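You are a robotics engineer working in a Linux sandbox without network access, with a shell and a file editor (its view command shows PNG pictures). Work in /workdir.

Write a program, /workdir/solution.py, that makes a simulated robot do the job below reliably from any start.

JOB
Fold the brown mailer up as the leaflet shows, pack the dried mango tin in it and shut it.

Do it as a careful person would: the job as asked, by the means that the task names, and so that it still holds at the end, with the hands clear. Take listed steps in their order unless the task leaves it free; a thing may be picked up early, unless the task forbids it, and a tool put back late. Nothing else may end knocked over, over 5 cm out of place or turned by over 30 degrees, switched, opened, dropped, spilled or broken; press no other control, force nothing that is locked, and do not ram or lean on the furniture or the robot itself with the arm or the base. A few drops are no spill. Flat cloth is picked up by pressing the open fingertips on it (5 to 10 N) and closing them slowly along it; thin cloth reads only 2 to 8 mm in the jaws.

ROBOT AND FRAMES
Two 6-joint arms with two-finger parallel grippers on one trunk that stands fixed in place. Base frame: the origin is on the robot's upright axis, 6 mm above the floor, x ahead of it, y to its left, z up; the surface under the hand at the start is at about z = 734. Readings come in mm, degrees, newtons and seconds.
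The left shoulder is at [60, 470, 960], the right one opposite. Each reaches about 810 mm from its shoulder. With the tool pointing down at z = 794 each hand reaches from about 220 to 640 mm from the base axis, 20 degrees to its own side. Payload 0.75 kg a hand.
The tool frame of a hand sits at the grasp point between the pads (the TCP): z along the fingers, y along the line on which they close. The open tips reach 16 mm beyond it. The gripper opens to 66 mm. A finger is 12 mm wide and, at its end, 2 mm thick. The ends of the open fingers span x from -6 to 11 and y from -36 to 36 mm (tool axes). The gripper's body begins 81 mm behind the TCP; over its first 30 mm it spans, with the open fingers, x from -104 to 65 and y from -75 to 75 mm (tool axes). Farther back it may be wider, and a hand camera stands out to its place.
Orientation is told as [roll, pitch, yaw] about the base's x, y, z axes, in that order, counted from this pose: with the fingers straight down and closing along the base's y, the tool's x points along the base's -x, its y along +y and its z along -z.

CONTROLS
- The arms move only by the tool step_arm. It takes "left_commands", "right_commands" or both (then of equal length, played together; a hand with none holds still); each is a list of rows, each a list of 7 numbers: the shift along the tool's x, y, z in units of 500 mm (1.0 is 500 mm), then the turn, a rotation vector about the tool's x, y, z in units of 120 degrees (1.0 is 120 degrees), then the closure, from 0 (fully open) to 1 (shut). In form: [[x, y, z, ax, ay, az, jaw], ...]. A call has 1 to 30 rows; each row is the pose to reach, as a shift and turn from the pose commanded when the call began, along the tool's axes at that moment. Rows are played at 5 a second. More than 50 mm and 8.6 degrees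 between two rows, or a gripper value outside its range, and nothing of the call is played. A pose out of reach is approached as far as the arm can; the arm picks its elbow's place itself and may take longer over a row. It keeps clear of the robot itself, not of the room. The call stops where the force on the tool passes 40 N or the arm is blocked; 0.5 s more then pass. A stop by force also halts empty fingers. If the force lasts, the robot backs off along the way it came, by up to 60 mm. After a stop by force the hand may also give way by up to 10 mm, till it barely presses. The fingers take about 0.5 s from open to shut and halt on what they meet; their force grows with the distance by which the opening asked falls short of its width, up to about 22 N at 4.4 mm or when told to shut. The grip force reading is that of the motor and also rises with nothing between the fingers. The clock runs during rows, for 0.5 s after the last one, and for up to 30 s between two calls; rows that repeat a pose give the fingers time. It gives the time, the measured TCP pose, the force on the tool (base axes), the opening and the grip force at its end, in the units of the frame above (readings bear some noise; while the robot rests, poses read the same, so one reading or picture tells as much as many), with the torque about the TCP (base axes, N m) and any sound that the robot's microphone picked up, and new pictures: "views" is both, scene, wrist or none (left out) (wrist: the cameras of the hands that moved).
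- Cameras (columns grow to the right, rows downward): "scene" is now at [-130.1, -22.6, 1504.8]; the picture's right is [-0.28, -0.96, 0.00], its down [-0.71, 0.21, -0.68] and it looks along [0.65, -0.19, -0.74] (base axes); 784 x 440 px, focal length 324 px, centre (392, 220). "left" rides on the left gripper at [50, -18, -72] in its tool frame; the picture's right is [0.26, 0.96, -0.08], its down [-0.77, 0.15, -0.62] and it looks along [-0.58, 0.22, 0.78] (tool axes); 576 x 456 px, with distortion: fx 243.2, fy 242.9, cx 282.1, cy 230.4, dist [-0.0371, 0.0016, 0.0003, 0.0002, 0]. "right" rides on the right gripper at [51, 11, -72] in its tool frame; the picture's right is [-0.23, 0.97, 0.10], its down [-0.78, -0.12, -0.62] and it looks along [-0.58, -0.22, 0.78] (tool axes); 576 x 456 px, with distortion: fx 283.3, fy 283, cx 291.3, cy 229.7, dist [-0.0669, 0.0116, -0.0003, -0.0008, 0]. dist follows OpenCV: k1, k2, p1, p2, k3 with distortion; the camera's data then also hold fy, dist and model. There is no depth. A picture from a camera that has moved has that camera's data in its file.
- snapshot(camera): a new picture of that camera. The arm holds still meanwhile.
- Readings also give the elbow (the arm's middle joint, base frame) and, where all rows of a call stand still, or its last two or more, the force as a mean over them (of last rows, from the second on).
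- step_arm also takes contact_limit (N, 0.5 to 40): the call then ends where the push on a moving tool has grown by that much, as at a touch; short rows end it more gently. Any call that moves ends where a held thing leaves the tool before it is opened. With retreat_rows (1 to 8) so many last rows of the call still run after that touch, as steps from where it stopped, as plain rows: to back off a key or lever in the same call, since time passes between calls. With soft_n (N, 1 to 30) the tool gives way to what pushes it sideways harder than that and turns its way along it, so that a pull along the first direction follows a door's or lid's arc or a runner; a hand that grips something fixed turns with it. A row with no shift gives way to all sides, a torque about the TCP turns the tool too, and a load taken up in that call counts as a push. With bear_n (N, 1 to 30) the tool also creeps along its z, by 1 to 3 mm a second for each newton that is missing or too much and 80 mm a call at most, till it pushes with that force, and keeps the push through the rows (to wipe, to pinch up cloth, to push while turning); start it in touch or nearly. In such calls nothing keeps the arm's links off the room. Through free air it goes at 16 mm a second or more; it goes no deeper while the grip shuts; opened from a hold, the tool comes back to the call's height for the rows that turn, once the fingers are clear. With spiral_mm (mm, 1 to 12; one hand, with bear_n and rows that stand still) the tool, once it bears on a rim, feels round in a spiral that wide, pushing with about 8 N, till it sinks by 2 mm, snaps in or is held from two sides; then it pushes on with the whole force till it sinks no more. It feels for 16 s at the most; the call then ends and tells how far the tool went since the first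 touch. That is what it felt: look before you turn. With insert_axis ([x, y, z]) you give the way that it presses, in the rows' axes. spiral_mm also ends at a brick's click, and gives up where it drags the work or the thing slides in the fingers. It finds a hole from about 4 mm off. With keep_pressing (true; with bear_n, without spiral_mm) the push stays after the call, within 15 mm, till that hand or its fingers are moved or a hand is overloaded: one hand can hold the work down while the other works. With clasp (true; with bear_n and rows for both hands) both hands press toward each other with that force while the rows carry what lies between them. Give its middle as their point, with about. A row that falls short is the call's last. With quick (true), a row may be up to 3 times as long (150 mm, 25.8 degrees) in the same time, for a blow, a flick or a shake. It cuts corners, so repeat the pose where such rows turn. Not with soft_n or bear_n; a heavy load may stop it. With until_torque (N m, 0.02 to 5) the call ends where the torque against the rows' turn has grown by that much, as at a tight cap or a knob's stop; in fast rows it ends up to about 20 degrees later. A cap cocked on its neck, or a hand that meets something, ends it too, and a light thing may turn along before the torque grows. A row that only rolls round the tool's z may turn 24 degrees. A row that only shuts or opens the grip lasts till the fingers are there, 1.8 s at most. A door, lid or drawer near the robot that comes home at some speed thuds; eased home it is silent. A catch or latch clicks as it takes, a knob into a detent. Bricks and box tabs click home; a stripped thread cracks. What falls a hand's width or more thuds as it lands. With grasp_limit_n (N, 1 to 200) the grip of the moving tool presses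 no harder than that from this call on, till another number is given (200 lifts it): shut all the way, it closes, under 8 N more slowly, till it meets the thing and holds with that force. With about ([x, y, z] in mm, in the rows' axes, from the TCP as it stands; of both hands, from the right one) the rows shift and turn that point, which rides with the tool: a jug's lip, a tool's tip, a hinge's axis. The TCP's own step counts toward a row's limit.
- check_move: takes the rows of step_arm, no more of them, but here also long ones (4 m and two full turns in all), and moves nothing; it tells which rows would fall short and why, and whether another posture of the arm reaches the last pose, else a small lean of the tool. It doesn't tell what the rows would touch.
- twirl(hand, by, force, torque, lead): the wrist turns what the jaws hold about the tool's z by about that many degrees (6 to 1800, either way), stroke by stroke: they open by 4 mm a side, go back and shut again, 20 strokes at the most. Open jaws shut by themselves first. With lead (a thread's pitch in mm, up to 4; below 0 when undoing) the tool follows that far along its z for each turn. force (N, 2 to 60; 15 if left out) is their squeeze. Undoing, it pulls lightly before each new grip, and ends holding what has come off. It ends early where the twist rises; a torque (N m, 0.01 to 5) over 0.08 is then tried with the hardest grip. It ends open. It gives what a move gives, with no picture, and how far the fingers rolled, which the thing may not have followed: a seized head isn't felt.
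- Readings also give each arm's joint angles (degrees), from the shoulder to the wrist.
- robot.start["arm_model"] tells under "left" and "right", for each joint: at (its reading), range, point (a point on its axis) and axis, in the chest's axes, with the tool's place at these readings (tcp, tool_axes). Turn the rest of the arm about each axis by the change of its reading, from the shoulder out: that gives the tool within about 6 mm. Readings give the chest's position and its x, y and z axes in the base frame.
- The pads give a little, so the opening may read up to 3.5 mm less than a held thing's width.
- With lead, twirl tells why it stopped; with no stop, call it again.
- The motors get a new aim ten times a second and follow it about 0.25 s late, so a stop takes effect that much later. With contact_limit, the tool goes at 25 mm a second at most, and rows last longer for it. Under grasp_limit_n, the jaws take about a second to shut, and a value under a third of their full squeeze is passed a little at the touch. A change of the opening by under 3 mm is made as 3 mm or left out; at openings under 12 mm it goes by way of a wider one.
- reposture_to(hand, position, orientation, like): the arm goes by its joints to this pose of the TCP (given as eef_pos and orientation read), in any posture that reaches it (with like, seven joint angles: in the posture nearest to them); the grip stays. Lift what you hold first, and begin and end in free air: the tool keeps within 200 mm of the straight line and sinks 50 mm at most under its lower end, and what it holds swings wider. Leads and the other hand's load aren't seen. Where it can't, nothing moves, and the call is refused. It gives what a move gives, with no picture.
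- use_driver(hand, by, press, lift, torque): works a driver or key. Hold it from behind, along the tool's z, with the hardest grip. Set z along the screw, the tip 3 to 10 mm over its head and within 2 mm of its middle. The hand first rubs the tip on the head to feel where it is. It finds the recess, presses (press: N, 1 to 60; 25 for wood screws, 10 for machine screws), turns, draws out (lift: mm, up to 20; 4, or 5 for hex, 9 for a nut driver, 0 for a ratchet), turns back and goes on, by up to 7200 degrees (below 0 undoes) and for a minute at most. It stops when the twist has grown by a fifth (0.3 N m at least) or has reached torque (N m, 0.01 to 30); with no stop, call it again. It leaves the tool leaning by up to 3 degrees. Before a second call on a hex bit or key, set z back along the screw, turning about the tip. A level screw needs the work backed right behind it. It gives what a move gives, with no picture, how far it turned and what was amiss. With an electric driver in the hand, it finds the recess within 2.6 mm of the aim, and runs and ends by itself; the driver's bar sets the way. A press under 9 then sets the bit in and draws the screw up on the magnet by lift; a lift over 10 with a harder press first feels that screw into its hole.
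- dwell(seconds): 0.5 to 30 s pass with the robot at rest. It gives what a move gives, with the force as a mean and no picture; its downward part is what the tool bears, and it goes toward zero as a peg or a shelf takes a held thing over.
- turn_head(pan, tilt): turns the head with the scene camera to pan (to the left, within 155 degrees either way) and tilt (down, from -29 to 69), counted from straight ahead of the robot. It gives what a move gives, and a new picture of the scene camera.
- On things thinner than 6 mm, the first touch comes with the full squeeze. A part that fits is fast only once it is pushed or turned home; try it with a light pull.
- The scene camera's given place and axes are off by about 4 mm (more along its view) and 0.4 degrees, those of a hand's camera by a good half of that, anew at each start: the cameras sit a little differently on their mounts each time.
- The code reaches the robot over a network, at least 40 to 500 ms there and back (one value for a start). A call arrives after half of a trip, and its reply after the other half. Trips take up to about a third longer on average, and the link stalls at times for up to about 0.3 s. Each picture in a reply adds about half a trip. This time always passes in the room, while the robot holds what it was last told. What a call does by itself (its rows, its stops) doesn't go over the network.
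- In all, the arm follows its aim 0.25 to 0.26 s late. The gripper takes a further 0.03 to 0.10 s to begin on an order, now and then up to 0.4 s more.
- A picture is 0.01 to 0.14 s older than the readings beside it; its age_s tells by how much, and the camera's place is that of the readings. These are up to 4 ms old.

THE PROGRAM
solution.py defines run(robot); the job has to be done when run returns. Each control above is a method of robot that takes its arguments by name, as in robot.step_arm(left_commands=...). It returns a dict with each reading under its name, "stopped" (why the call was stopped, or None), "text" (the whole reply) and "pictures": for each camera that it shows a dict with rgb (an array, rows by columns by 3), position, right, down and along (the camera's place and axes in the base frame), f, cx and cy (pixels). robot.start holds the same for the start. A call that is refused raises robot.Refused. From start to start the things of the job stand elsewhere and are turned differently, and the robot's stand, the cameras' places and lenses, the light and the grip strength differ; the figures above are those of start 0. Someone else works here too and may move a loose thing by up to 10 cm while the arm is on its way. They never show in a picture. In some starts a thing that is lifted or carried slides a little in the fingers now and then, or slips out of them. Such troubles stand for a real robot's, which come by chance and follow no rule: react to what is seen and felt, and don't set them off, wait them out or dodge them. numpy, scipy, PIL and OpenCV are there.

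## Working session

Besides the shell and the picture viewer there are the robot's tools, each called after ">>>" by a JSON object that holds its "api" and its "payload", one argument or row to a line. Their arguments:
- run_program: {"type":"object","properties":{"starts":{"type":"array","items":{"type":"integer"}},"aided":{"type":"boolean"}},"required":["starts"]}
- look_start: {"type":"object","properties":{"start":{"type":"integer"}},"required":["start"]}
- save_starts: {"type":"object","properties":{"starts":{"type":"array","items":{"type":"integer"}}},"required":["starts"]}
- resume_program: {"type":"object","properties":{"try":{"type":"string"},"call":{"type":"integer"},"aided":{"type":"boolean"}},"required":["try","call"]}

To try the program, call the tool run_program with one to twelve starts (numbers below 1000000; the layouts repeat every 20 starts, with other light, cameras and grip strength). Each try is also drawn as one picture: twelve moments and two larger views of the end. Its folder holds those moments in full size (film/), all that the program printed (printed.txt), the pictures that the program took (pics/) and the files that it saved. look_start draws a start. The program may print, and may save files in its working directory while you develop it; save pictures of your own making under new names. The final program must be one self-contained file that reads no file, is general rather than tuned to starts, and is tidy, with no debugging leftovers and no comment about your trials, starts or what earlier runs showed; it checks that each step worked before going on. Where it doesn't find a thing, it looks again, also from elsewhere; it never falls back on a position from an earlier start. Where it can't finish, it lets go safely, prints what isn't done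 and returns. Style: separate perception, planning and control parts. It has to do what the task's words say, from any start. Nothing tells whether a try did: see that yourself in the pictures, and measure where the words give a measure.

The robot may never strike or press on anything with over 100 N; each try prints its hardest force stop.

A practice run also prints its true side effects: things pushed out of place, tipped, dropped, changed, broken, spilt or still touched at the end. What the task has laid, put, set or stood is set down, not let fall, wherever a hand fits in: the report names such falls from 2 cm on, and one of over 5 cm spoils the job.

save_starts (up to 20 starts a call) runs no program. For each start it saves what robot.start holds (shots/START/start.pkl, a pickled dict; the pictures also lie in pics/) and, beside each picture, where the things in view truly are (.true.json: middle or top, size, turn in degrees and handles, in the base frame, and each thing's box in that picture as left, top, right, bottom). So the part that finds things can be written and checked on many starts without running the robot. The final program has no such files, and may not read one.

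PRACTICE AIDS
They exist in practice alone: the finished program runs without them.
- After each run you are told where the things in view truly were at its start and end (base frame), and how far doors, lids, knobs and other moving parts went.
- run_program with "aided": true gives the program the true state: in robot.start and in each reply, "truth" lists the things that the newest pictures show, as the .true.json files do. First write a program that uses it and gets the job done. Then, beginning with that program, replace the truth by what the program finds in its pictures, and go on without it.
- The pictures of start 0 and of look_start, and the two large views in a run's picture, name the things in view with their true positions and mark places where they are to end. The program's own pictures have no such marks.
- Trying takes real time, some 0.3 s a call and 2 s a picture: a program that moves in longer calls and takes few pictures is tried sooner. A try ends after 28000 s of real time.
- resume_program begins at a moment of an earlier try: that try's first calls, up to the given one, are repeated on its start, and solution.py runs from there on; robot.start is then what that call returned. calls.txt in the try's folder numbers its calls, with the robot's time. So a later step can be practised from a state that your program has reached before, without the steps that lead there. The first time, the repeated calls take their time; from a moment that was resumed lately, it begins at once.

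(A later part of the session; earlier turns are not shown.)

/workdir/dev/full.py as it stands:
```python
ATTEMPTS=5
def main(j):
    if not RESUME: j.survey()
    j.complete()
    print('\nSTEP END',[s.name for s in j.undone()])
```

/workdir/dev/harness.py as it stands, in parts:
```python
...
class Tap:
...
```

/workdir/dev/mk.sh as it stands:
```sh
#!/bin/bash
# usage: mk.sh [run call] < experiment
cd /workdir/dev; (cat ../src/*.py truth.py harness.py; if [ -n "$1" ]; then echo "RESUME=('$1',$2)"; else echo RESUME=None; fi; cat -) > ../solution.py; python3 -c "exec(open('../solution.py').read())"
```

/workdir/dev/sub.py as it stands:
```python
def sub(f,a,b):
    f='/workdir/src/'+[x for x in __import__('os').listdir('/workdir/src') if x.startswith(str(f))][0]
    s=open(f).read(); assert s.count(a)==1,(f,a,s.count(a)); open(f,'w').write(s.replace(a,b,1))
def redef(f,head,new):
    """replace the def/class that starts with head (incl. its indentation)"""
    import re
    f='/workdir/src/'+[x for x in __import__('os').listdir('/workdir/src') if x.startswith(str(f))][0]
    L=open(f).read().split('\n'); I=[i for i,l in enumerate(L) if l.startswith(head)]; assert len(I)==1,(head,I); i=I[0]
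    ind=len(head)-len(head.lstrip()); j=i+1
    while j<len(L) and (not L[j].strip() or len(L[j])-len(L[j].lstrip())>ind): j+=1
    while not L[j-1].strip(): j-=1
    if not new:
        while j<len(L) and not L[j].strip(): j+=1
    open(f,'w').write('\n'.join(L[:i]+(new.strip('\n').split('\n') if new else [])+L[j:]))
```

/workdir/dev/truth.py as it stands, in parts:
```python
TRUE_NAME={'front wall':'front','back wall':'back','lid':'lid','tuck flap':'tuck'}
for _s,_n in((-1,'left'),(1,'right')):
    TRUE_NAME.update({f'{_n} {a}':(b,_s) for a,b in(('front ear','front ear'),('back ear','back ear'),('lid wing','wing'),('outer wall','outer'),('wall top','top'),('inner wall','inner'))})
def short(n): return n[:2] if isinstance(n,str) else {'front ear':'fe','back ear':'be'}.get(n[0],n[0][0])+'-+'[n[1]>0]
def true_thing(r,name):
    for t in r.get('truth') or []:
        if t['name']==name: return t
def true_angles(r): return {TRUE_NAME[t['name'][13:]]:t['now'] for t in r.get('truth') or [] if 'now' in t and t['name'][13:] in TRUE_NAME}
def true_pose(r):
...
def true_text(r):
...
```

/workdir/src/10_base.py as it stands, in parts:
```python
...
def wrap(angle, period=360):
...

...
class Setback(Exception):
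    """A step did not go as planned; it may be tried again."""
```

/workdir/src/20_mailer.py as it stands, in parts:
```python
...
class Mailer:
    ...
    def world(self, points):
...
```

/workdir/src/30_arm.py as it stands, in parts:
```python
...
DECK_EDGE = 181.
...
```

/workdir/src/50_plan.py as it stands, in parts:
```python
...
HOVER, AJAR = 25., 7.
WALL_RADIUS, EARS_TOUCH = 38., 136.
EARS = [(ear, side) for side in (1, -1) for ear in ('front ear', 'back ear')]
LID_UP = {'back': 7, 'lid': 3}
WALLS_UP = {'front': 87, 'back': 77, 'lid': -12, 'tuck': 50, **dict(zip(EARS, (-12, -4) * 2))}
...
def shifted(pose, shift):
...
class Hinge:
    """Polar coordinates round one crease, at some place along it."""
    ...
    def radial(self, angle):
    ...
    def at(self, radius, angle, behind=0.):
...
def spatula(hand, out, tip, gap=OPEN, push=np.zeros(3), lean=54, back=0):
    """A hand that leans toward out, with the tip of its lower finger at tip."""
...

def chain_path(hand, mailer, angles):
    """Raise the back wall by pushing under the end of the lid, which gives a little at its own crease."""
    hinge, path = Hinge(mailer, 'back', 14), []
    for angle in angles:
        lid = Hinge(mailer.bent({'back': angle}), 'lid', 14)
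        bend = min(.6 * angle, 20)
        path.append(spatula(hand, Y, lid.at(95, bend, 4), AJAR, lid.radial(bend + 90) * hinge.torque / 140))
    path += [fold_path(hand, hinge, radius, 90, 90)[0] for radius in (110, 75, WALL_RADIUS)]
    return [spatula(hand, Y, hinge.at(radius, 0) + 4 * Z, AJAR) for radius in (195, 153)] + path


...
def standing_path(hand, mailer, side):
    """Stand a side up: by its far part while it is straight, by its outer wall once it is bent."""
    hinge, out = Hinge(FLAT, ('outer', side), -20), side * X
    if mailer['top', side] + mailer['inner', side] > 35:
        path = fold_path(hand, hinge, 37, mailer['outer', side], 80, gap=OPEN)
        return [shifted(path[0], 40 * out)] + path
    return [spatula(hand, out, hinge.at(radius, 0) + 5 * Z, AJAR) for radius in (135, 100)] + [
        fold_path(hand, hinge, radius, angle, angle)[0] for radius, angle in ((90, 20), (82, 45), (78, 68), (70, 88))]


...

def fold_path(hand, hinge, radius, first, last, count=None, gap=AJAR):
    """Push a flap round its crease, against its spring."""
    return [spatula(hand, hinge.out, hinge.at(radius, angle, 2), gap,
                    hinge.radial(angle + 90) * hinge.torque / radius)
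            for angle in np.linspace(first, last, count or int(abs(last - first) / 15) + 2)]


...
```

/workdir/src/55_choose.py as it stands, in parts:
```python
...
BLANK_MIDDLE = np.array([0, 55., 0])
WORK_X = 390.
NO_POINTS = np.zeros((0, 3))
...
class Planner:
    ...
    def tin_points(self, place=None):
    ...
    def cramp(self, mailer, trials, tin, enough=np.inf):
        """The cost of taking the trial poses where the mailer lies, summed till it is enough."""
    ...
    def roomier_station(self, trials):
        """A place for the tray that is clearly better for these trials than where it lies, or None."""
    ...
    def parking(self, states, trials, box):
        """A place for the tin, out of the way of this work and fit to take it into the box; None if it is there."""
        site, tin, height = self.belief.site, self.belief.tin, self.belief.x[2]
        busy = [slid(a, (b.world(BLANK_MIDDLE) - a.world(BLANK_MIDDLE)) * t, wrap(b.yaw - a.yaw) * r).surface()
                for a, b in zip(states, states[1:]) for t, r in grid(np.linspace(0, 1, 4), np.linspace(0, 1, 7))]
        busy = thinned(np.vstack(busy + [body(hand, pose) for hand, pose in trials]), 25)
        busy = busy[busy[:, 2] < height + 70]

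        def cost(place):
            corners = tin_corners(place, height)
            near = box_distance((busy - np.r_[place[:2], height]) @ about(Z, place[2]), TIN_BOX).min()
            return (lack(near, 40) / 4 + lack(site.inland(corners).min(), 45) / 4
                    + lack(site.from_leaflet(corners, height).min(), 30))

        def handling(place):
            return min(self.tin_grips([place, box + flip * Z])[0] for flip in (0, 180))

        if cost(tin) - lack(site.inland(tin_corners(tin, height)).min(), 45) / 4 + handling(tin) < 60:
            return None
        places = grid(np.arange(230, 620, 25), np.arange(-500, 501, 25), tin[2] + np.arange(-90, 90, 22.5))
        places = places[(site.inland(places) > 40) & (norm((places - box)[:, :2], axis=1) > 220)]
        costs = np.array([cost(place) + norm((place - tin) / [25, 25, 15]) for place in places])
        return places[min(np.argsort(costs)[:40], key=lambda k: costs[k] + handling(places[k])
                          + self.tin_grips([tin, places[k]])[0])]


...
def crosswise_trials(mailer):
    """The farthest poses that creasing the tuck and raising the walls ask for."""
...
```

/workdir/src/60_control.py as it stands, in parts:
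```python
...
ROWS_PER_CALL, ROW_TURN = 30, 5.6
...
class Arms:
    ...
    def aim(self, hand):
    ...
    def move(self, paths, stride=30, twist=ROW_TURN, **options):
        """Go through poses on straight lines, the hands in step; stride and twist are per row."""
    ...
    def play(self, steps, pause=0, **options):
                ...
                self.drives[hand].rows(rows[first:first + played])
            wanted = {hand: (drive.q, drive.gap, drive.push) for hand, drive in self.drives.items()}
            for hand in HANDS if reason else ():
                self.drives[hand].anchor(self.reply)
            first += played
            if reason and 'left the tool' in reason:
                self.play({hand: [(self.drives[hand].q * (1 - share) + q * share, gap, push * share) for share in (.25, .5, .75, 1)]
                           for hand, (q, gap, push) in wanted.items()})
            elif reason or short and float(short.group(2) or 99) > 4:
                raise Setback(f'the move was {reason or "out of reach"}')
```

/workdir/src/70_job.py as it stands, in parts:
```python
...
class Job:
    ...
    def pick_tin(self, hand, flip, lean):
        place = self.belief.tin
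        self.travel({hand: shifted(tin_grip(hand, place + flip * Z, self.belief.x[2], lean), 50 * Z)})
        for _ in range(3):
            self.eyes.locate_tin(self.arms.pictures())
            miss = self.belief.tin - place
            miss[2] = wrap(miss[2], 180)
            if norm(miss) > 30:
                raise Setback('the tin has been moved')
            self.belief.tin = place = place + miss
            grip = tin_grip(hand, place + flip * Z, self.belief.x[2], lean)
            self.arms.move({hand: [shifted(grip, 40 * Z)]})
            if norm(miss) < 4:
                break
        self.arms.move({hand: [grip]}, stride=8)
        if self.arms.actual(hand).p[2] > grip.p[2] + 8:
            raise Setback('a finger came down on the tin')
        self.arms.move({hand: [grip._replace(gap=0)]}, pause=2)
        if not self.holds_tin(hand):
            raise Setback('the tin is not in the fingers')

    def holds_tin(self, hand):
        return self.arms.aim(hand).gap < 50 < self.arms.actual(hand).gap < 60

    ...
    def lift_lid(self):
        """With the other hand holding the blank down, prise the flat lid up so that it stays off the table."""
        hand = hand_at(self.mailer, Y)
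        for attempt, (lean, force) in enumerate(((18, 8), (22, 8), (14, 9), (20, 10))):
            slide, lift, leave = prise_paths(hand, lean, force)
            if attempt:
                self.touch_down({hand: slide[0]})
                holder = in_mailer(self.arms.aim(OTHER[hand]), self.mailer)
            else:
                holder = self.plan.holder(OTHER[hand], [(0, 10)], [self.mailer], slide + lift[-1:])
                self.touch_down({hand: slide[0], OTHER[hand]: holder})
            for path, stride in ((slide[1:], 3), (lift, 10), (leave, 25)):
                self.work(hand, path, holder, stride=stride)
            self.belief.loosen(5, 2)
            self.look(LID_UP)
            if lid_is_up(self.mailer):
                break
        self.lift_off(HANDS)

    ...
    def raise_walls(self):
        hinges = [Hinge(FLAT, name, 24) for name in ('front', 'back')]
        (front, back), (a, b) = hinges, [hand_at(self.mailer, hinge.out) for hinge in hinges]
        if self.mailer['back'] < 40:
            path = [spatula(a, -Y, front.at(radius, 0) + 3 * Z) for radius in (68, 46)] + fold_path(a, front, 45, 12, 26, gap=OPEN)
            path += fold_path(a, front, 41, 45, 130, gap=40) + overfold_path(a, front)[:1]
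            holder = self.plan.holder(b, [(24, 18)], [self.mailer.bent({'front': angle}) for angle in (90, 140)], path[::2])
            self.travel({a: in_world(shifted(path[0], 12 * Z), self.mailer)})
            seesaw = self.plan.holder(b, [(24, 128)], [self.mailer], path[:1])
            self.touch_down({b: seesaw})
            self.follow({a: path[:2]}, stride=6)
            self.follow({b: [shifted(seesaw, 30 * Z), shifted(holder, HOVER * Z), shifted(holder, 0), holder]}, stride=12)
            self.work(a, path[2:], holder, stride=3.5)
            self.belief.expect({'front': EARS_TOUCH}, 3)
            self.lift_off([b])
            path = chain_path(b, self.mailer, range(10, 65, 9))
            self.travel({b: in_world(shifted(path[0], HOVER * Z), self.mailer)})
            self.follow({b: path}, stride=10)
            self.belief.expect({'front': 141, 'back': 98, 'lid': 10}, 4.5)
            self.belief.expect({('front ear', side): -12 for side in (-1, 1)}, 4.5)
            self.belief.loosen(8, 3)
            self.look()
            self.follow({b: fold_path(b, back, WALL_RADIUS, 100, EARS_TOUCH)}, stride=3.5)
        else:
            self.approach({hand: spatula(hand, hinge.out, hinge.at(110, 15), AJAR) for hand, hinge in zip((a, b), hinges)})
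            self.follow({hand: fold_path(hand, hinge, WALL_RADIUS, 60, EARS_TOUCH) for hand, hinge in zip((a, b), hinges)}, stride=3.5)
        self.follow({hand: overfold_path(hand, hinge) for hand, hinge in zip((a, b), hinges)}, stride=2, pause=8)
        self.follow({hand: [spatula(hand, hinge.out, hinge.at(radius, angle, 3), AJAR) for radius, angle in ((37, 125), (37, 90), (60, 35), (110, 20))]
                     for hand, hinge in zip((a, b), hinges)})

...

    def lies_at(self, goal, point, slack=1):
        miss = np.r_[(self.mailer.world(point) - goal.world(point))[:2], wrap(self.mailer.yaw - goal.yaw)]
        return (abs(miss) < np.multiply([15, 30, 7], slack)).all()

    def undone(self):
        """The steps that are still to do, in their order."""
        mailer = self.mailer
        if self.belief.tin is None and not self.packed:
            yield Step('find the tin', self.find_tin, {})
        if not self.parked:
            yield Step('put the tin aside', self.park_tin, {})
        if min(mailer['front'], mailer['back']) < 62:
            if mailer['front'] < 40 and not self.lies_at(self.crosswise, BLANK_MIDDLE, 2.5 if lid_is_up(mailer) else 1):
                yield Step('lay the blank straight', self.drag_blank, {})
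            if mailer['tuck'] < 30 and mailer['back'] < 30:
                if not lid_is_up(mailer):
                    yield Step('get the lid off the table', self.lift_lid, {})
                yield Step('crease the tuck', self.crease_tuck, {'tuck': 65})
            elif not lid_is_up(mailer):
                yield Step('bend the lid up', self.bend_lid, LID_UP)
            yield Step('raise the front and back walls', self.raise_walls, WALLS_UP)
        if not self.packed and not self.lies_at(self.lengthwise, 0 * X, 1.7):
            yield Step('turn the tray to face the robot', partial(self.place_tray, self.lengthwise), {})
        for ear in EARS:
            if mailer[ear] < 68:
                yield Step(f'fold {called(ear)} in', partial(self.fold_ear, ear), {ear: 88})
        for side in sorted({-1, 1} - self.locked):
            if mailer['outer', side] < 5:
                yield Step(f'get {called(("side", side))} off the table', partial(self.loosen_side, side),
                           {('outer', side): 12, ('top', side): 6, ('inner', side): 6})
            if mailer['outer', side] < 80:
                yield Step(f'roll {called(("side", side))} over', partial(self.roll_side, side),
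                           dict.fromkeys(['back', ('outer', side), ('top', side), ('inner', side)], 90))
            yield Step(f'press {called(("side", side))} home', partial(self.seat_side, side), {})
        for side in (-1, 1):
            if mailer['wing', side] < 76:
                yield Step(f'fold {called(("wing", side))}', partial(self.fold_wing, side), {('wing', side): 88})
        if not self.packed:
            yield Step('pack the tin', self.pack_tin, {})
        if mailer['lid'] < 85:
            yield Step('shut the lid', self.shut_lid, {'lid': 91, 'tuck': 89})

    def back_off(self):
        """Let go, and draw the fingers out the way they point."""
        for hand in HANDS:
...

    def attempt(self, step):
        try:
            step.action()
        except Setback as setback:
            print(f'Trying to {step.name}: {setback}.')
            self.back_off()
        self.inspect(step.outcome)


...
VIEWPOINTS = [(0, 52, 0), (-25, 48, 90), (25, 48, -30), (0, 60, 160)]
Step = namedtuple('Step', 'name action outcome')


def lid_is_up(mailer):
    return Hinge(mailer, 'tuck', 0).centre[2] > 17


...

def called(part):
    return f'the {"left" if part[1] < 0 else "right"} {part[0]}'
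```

```bash
cd /workdir && python3 - <<'E'
exec(open('/workdir/dev/sub.py').read())
redef(50,'def chain_path','''
def chain_path(hand, mailer):
    """Lift the end of the lid till the hand fits under it, then work down to the back wall and stand that up."""
    hinge = Hinge(mailer, 'back', 14)
    path = [spatula(hand, Y, hinge.at(radius, 0) + 4 * Z, AJAR) for radius in (195, 153)]
    return path + [fold_pose(hand, hinge, radius, angle) for radius, angle in (
        (148, 13), (148, 26), (147, 38), (146, 49), (144, 59), (110, 53), (82, 46), (70, 58), (62, 75), (52, 90), (WALL_RADIUS, 90))]
''')
redef(50,'def fold_path','''
def fold_pose(hand, hinge, radius, angle, gap=AJAR):
    """Push a flap round its crease, against its spring."""
    return spatula(hand, hinge.out, hinge.at(radius, angle, 2), gap, hinge.radial(angle + 90) * hinge.torque / radius)


def fold_path(hand, hinge, radius, first, last, count=None, gap=AJAR):
    angles = np.linspace(first, last, count or int(abs(last - first) / 15) + 2)
    return [fold_pose(hand, hinge, radius, angle, gap) for angle in angles]
''')
sub(50,"fold_path(hand, hinge, radius, angle, angle)[0]","fold_pose(hand, hinge, radius, angle)")
sub(70,"chain_path(b, self.mailer, range(10, 65, 9))","chain_path(b, self.mailer)")
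sub(60,"short.group(2) or 99) > 4","short.group(2) or 99) > 9")
redef(70,'    def lies_at','''
    def blank_lies_straight(self):
        mailer, goal = self.mailer, self.crosswise
        miss = np.r_[(mailer.world(BLANK_MIDDLE) - goal.world(BLANK_MIDDLE))[:2], wrap(mailer.yaw - goal.yaw)]
        lenient = lid_height(mailer) > 10 and self.plan.cramp(mailer, crosswise_trials(mailer), self.plan.tin_points()) < 150
        return (abs(miss) < np.multiply([15, 30, 7], 2.5 if lenient else 1)).all()
''')
redef(70,'    def undone','''
    def undone(self):
        """The steps that are still to do, in their order."""
        mailer = self.mailer
        faces_robot = abs(wrap(mailer.yaw + 90)) < 45
        if self.belief.tin is None and not self.packed:
            yield Step('find the tin', self.find_tin)
        if not self.parked:
            yield Step('put the tin aside', self.park_tin)
        if min(mailer['front'], mailer['back']) < (40 if faces_robot else 62):
            if mailer['front'] < 40 and not self.blank_lies_straight():
                yield Step('lay the blank straight', self.drag_blank)
            if mailer['tuck'] < 30 and mailer['back'] < 30:
                if lid_height(mailer) < LID_CLEAR:
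                    yield Step('get the lid off the table', self.lift_lid)
                yield Step('crease the tuck', self.crease_tuck, {'tuck': 65})
            elif lid_height(mailer) < 11:
                yield Step('bend the lid up', self.bend_lid, LID_UP)
            yield Step('raise the front and back walls', self.raise_walls, WALLS_UP)
        if not faces_robot:
            yield Step('turn the tray to face the robot', partial(self.place_tray, self.lengthwise))
        for ear in EARS:
            if mailer[ear] < 68:
                yield Step(f'fold {called(*ear)} in', partial(self.fold_ear, ear), {ear: 88}, partial(ear_trials, ear))
        for side in sorted({-1, 1} - self.locked):
            name, panels = called('side', side), [('outer', side), ('top', side), ('inner', side)]
            if mailer['outer', side] < 5:
                yield Step(f'get {name} off the table', partial(self.loosen_side, side), dict(zip(panels, (12, 6, 6))),
                           partial(side_trials, side))
            if mailer['outer', side] < 80:
                yield Step(f'roll {name} over', partial(self.roll_side, side), dict.fromkeys(['back'] + panels, 90),
                           partial(side_trials, side))
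            yield Step(f'press {name} home', partial(self.seat_side, side))
        for side in (-1, 1):
            if mailer['wing', side] < 76:
                yield Step(f'fold {called("wing", side)}', partial(self.fold_wing, side), {('wing', side): 88},
                           partial(wing_trials, side))
        if not self.packed:
            yield Step('pack the tin', self.pack_tin, trials=lid_trials)
        if mailer['lid'] < 85:
            yield Step('shut the lid', self.shut_lid, {'lid': 91, 'tuck': 89})
''')
sub(70,"""    def attempt(self, step):
""","""    def attempt(self, step):
        if step.trials and (goal := self.plan.roomier_station(step.trials)):
            self.attempt(Step(f'make room to {step.name}', partial(self.place_tray, goal)))
""")
sub(70,"if lid_is_up(self.mailer):","if lid_height(self.mailer) > LID_CLEAR:")
sub(70,"Step = namedtuple('Step', 'name action outcome')","LID_CLEAR = 17.\nStep = namedtuple('Step', 'name action outcome trials', defaults=({}, None))")
redef(70,'def lid_is_up','''
def lid_height(mailer):
    return Hinge(mailer, 'tuck', 0).centre[2]
''')
redef(70,'def called','''
def called(part, side):
    return f'the {"left" if side < 0 else "right"} {part}'
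''')
sub(70,"""            raise Setback('the tin is not in the fingers')
""","""            raise Setback('the tin is not in the fingers')
        if place[0] < TIN_CLEAR_OF_DECK:
            self.arms.move({hand: [shifted(self.arms.aim(hand), (TIN_CLEAR_OF_DECK - place[0]) * X)]}, stride=6)
""")
sub(55,"WORK_X = 390.","WORK_X, TIN_CLEAR_OF_DECK = 390., DECK_EDGE + 78")
sub(55,"np.arange(230, 620, 25)","np.arange(TIN_CLEAR_OF_DECK, 620, 25)")
E
dev/mk.sh 091_start14 13 <<'E'
def main(j):
    Tap.verbose=2
    j.attempt(Step('walls',j.raise_walls,WALLS_UP))
E
head -3 runs/091_start14/calls.txt; tail -1 runs/091_start14/calls.txt
```

```text
1 3.7 s step_arm
2 5.3 s turn_head
3 6.7 s step_arm
84 272.6 s step_arm
```

>>> {"api": "resume_program", "payload": {
  "try": "091_start14",
  "call": 66,
  "aided": true
}}

```text
start 14: the program ran to its end; ended at 308 s after 22 calls; force stops 0; side effects: none; picture: runs/092_start14/film.png
truly, at the start (base frame, mm): brown mailer middle [317.0, 125.0, 744.0], turned -65.0 degrees; dried mango tin middle [522.0, -57.0, 759.0], turned 14.0 degrees; brown mailer inside top [320.0, 127.0, 745.0], turned -65.0 degrees; brown mailer left lid wing middle [426.0, 284.0, 744.0], turned to 0.0 degrees (shut 90.0, open 0.0); oregano jar middle [278.0, -827.0, 776.0], turned -93.0 degrees; brown mailer left back ear middle [344.0, 261.0, 744.0], turned to 0.0 degrees (shut 90.0, open 0.0); brown mailer lid middle [466.0, 193.0, 744.0], turned to -0.0 degrees (shut 90.0, open 0.0); brown mailer tuck flap middle [537.0, 226.0, 744.0], turned to -0.0 degrees (shut 90.0, open 0.0); brown mailer back wall middle [392.0, 160.0, 744.0], turned to -0.0 degrees (shut 90.0, open 0.0); brown mailer left outer wall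 middle [268.0, 232.0, 744.0], turned to -0.0 degrees (shut 90.0, open 0.0); brown mailer left wall top middle [255.0, 259.0, 744.0], turned to 0.0 degrees (shut 90.0, open 0.0); brown mailer left inner wall middle [243.0, 286.0, 744.0], turned to 0.0 degrees (shut 90.0, open 0.0); nutmeg jar middle [249.0, -906.0, 776.0], turned -84.0 degrees; brown mailer right lid wing middle [508.0, 104.0, 744.0], turned to 0.0 degrees (shut 90.0, open 0.0); large carousel tray middle [434.0, -915.0, 759.0], turned -93.0 degrees; brown mailer right back ear middle [437.0, 57.0, 744.0], turned to 0.0 degrees (shut 90.0, open 0.0)
truly, at the end (base frame, mm): brown mailer middle [390.0, -71.0, 744.0], turned -4.0 degrees; dried mango tin middle [574.0, -249.0, 759.0], turned 37.0 degrees; brown mailer inside top [390.0, -67.0, 745.0], turned -4.0 degrees; brown mailer left front ear middle [273.0, -123.0, 769.0], turned to -1.2 degrees (shut 90.0, open 0.0); brown mailer front wall middle [385.0, -131.0, 770.0], turned to 81.1 degrees (shut 90.0, open 0.0); brown mailer left lid wing middle [300.0, 53.0, 802.0], turned to -1.1 degrees (shut 90.0, open 0.0); brown mailer tuck flap middle [397.0, 34.0, 870.0], turned to 60.0 degrees (shut 90.0, open 0.0); brown mailer right front ear middle [497.0, -140.0, 769.0], turned to -1.2 degrees (shut 90.0, open 0.0); brown mailer left outer wall middle [272.0, -62.0, 744.0], turned to 0.0 degrees (shut 90.0, open 0.0); brown mailer left wall top middle [243.0, -60.0, 744.0], turned to -0.0 degrees (shut 90.0, open 0.0); brown mailer left inner wall middle [213.0, -58.0, 744.0], turned to -0.0 degrees (shut 90.0, open 0.0); brown mailer lid middle [398.0, 45.0, 801.0], turned to 79.3 degrees (shut 90.0, open 0.0); brown mailer left back ear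 middle [284.0, 19.0, 745.0], turned to 0.1 degrees (shut 90.0, open 0.0); brown mailer right outer wall middle [507.0, -80.0, 744.0], turned to 0.0 degrees (shut 90.0, open 0.0); brown mailer right lid wing middle [497.0, 38.0, 802.0], turned to -1.1 degrees (shut 90.0, open 0.0)
truly, parts that move: brown mailer left lid wing turns from 90 (shut) to 0 (open) degrees: 0 at the start, -3.3 to 0.1 on the way, -1.1 at the end; brown mailer left back ear turns from 90 (shut) to 0 (open) degrees: 0 at the start, 0 to 0.1 on the way, 0.1 at the end; brown mailer lid turns from 90 (shut) to 0 (open) degrees: -0 at the start, -0 to 137.2 on the way, 79.3 at the end; brown mailer tuck flap turns from 90 (shut) to 0 (open) degrees: -0 at the start, -0 to 66.5 on the way, 60 at the end; brown mailer back wall turns from 90 (shut) to 0 (open) degrees: -0 at the start, -0.2 to 15.7 on the way, 3.3 at the end; brown mailer left outer wall turns from 90 (shut) to 0 (open) degrees: -0 at the start, -0 to 0.3 on the way, 0 at the end; brown mailer left wall top turns from 90 (shut) to 0 (open) degrees: 0 at the start, 0 to 0 on the way, -0 at the end; brown mailer left inner wall turns from 90 (shut) to 0 (open) degrees: 0 at the start, 0 to 0 on the way, -0 at the end
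```

```bash
cd /workdir && cut -c1-190 runs/092_start14/printed.txt | grep -v "^ *$" | tail -12
```

```text
#25 250s l(15,122,83)e(1,0,2)w6 F(-6,6,3) | [390 -69 746 y-5 t2] fr136 ba16 li65 tu60
#26 253s l(10,51,50)e(-4,-7,10)w6 F(-7,11,10) | [389 -72 744 y-4 t0] fr136 ba11 li137 tu60
#27 255s LOOK FAILED the mailer is not where it should be | [389 -72 744 y-4 t0] fr136 ba10 li137 tu60 w-(-3) w+(-3)
Trying to walls: the mailer is not where it should be.
#28 260s l(11,108,71)e(1,-1,2)w66 F(7,-5,-4) | [390 -73 744 y-5 t0] fr136 ba3 li95 tu59 fe-(-2) fe+(-2)
#29 263s r(19,-84,59)e(0,1,5)w66 F(4,3,-6) | [390 -71 744 y-4 t0] fr81 ba3 li95 tu60
#30 268s l(-15,219,175)e(-2,0,3)w66 F(6,-3,-1) r(19,-175,179)e(-2,0,7)w66 F(3,3,-2) | [390 -71 744 y-4 t0] fr81 ba3 li79 tu60
#31 269s LOOK FAILED the mailer is not where it should be | [390 -71 744 y-4 t0] fr81 ba3 li79 tu60
#32 302s l(-129,444,238)e(0,0,2)w66 F(4,-2,1) r(-63,-316,246)e(-1,0,10)w66 F(4,2,0) | [390 -71 744 y-4 t0] fr81 li79 tu60
#33 304s r(-62,-316,232)e(0,0,-4)w66 F(0,0,3) | [390 -71 744 y-4 t0] fr81 li79 tu60
#35 307s look q0.52 [387 -72 741 y-4] fr82 ba25 li7 tu111 fe-(-4) be-(-7) fe+(-4) be+(-4) | [390 -71 744 y-4 t0] fr81 li79 tu60
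  => [390 -71 744 y-4 t0] fr81 li79 tu60 WRONG tu111 li7
```

```bash
cd /workdir && python3 - <<'E'
exec(open('/workdir/dev/sub.py').read())
redef(50,'def chain_path','''
def chain_path(hand, mailer):
    """Lift the end of the lid till the hand fits under it; then get down to its crease, where a push bends the back wall."""
    hinge = Hinge(mailer, 'back', 14)
    return ([spatula(hand, Y, hinge.at(radius, 0) + 4 * Z, AJAR) for radius in (195, 153)]
            + fold_path(hand, hinge, 148, 12, 76)
            + [spatula(hand, Y, hinge.at(radius, angle), AJAR) for radius, angle in ((108, 46), (72, 25))]
            + [fold_pose(hand, hinge, radius, angle) for radius, angle in ((63, 30), (60, 50), (54, 70), (WALL_RADIUS, 90))])
''')
E
dev/mk.sh 091_start14 13 <<'E'
def main(j):
    global ROWS_PER_CALL
    Tap.verbose=2
    f=j.follow
    def g(paths,**o):
        if o.get('stride')==10:
            (h,p),=paths.items()
            f({h:p[:-7]},**o)
            for q in p[-7:]: f({h:[q]},**o)
        else: f(paths,**o)
    j.follow=g
    j.attempt(Step('walls',j.raise_walls,WALLS_UP))
E
```

```text
(no output)
```

>>> {"api": "resume_program", "payload": {
  "try": "091_start14",
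  "call": 66,
  "aided": true
}}

```text
start 14: the program ran to its end; ended at 283 s after 25 calls; force stops 0; side effects: none; picture: runs/093_start14/film.png
truly, at the start (base frame, mm): brown mailer middle [317.0, 125.0, 744.0], turned -65.0 degrees; dried mango tin middle [522.0, -57.0, 759.0], turned 14.0 degrees; brown mailer inside top [320.0, 127.0, 745.0], turned -65.0 degrees; brown mailer left lid wing middle [426.0, 284.0, 744.0], turned to 0.0 degrees (shut 90.0, open 0.0); oregano jar middle [278.0, -827.0, 776.0], turned -93.0 degrees; brown mailer left back ear middle [344.0, 261.0, 744.0], turned to 0.0 degrees (shut 90.0, open 0.0); brown mailer lid middle [466.0, 193.0, 744.0], turned to -0.0 degrees (shut 90.0, open 0.0); brown mailer tuck flap middle [537.0, 226.0, 744.0], turned to -0.0 degrees (shut 90.0, open 0.0); brown mailer back wall middle [392.0, 160.0, 744.0], turned to -0.0 degrees (shut 90.0, open 0.0); brown mailer left outer wall middle [268.0, 232.0, 744.0], turned to -0.0 degrees (shut 90.0, open 0.0); brown mailer left wall top middle [255.0, 259.0, 744.0], turned to 0.0 degrees (shut 90.0, open 0.0); brown mailer left inner wall middle [243.0, 286.0, 744.0], turned to 0.0 degrees (shut 90.0, open 0.0); nutmeg jar middle [249.0, -906.0, 776.0], turned -84.0 degrees; brown mailer right lid wing middle [508.0, 104.0, 744.0], turned to 0.0 degrees (shut 90.0, open 0.0); large carousel tray middle [434.0, -915.0, 759.0], turned -93.0 degrees; brown mailer right back ear middle [437.0, 57.0, 744.0], turned to 0.0 degrees (shut 90.0, open 0.0)
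truly, at the end (base frame, mm): brown mailer middle [395.0, -76.0, 744.0], turned -6.0 degrees; dried mango tin middle [574.0, -249.0, 759.0], turned 37.0 degrees; brown mailer inside top [395.0, -72.0, 745.0], turned -6.0 degrees; brown mailer tuck flap middle [404.0, 21.0, 912.0], turned to 66.6 degrees (shut 90.0, open 0.0); brown mailer left lid wing middle [305.0, 23.0, 847.0], turned to 0.1 degrees (shut 90.0, open 0.0); brown mailer lid middle [403.0, 12.0, 846.0], turned to -16.7 degrees (shut 90.0, open 0.0); brown mailer front wall middle [389.0, -134.0, 770.0], turned to 85.3 degrees (shut 90.0, open 0.0); brown mailer right lid wing middle [502.0, 3.0, 847.0], turned to 0.2 degrees (shut 90.0, open 0.0); brown mailer left front ear middle [277.0, -125.0, 769.0], turned to -5.4 degrees (shut 90.0, open 0.0); brown mailer back wall middle [401.0, -16.0, 770.0], turned to 80.9 degrees (shut 90.0, open 0.0); brown mailer left back ear middle [290.0, -1.0, 768.0], turned to -9.5 degrees (shut 90.0, open 0.0); brown mailer right front ear middle [500.0, -147.0, 769.0], turned to -5.4 degrees (shut 90.0, open 0.0); brown mailer right back ear middle [512.0, -23.0, 768.0], turned to -9.5 degrees (shut 90.0, open 0.0); brown mailer left outer wall middle [278.0, -64.0, 744.0], turned to 0.1 degrees (shut 90.0, open 0.0); brown mailer right outer wall middle [512.0, -87.0, 744.0], turned to 0.1 degrees (shut 90.0, open 0.0); brown mailer left wall top middle [248.0, -61.0, 744.0], turned to 0.0 degrees (shut 90.0, open 0.0)
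truly, parts that move: brown mailer left lid wing turns from 90 (shut) to 0 (open) degrees: 0 at the start, 0 to 0.1 on the way, 0.1 at the end; brown mailer left back ear turns from 90 (shut) to 0 (open) degrees: 0 at the start, -24.1 to 0.1 on the way, -9.5 at the end; brown mailer lid turns from 90 (shut) to 0 (open) degrees: -0 at the start, -46.6 to 52.9 on the way, -16.7 at the end; brown mailer tuck flap turns from 90 (shut) to 0 (open) degrees: -0 at the start, -0 to 85.9 on the way, 66.6 at the end; brown mailer back wall turns from 90 (shut) to 0 (open) degrees: -0 at the start, -0.2 to 147.3 on the way, 80.9 at the end; brown mailer left outer wall turns from 90 (shut) to 0 (open) degrees: -0 at the start, -0 to 0.7 on the way, 0.1 at the end; brown mailer left wall top turns from 90 (shut) to 0 (open) degrees: 0 at the start, 0 to 0 on the way, 0 at the end; brown mailer left inner wall turns from 90 (shut) to 0 (open) degrees: 0 at the start, 0 to 0 on the way, 0 at the end
```

```bash
cd /workdir && cut -c1-190 runs/093_start14/printed.txt | grep -v "^ *$" | tail -17
```

```text
#23 238s l(21,19,25)e(-3,1,-4)w0 F(9,-9,-4) | [391 -69 744 y-5 t0] fr133 li16
#24 242s l(14,247,32)e(0,-4,1)w6 F(-5,2,3) | [391 -69 744 y-5 t0] fr134 li16 tu60
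#25 249s l(13,128,131)e(-1,3,-2)w6 F(0,1,-6) | [391 -68 752 y-5 t9] fr141 ba23 li47 tu60 fe-(-8) fe+(-8)
#26 251s l(13,95,142)e(-1,1,-3)w6 F(-6,5,1) | [391 -68 752 y-5 t9] fr141 ba33 li53 tu60 fe-(-9) fe+(-9)
#27 254s l(16,132,80)e(2,1,0)w6 F(1,1,2) | [391 -69 744 y-6 t0] fr134 ba26 li46 tu60
#28 256s l(14,123,32)e(0,2,0)w6 F(-5,4,4) | [391 -70 744 y-5 t0] fr135 ba21 li38 tu60
#29 257s l(19,116,35)e(5,5,3)w6 F(-6,9,4) | [393 -72 744 y-6 t0] fr136 ba26 li37 tu60
#30 259s l(19,100,50)e(5,4,3)w6 F(0,5,-4) | [393 -74 744 y-6 t0] fr137 ba43 li38 tu60 fe-(-3) fe+(-3)
#31 261s l(10,73,55)e(-4,-3,3)w6 F(-5,8,4) | [393 -74 744 y-6 t0] fr137 ba72 li34 tu60 fe-(-4) fe+(-4)
#32 263s l(10,50,49)e(-4,-8,9)w6 F(-5,9,8) | [393 -74 744 y-6 t0] fr137 ba100 li20 tu66 fe-(-4) fe+(-4)
#33 264s look q0.86 [392 -75 741 y-6] fr141 ba101 li17 tu63 fe-(-11) fe+(-12) | [393 -74 744 y-6 t0] fr137 ba100 li19 tu66 fe-(-4) fe+(-4)
#34 269s l(19,26,34)e(-5,-4,4)w5 F(-8,12,12) | [393 -74 744 y-6 t0] fr137 ba137 li(-34) tu78 fe-(-4) fe+(-4)
#35 274s l(21,19,27)e(-3,-5,4)w5 F(-10,14,20) r(23,-22,30)e(-1,2,7)w5 F(-4,-9,14) | [395 -76 744 y-6 t0] fr145 ba147 li(-47) tu86 fe-(-18) be-(-24) fe+(-18) be+(-24)
#36 277s l(24,160,37)e(0,-1,0)w6 F(5,-3,-6) r(25,-158,47)e(1,2,10)w6 F(3,1,-6) | [395 -76 744 y-6 t0] fr85 ba81 li(-17) tu67 fe-(-5) be-(-10) fe+(-5) be+(-10)
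#37 281s l(-17,220,175)e(-1,-1,2)w66 F(7,-3,-1) r(22,-175,180)e(-1,-1,8)w66 F(1,0,-4) | [395 -76 744 y-6 t0] fr85 ba81 li(-17) tu67 fe-(-5) be-(-10) fe+(-5) be+(-10)
#38 283s look q0.84 [393 -77 741 y-6] fr86 ba82 li(-19) tu67 fe-(-7) be-(-10) fe+(-5) be+(-10) | [395 -76 744 y-6 t0] fr85 ba81 li(-17) tu67 fe-(-5) be-(-10) fe+(-5) be+(-10)
  => [395 -76 744 y-6 t0] fr85 ba81 li(-17) tu67 fe-(-5) be-(-10) fe+(-5) be+(-10) 
```

```bash
cd /workdir && dev/mk.sh < dev/full.py
```

```text
(no output)
```

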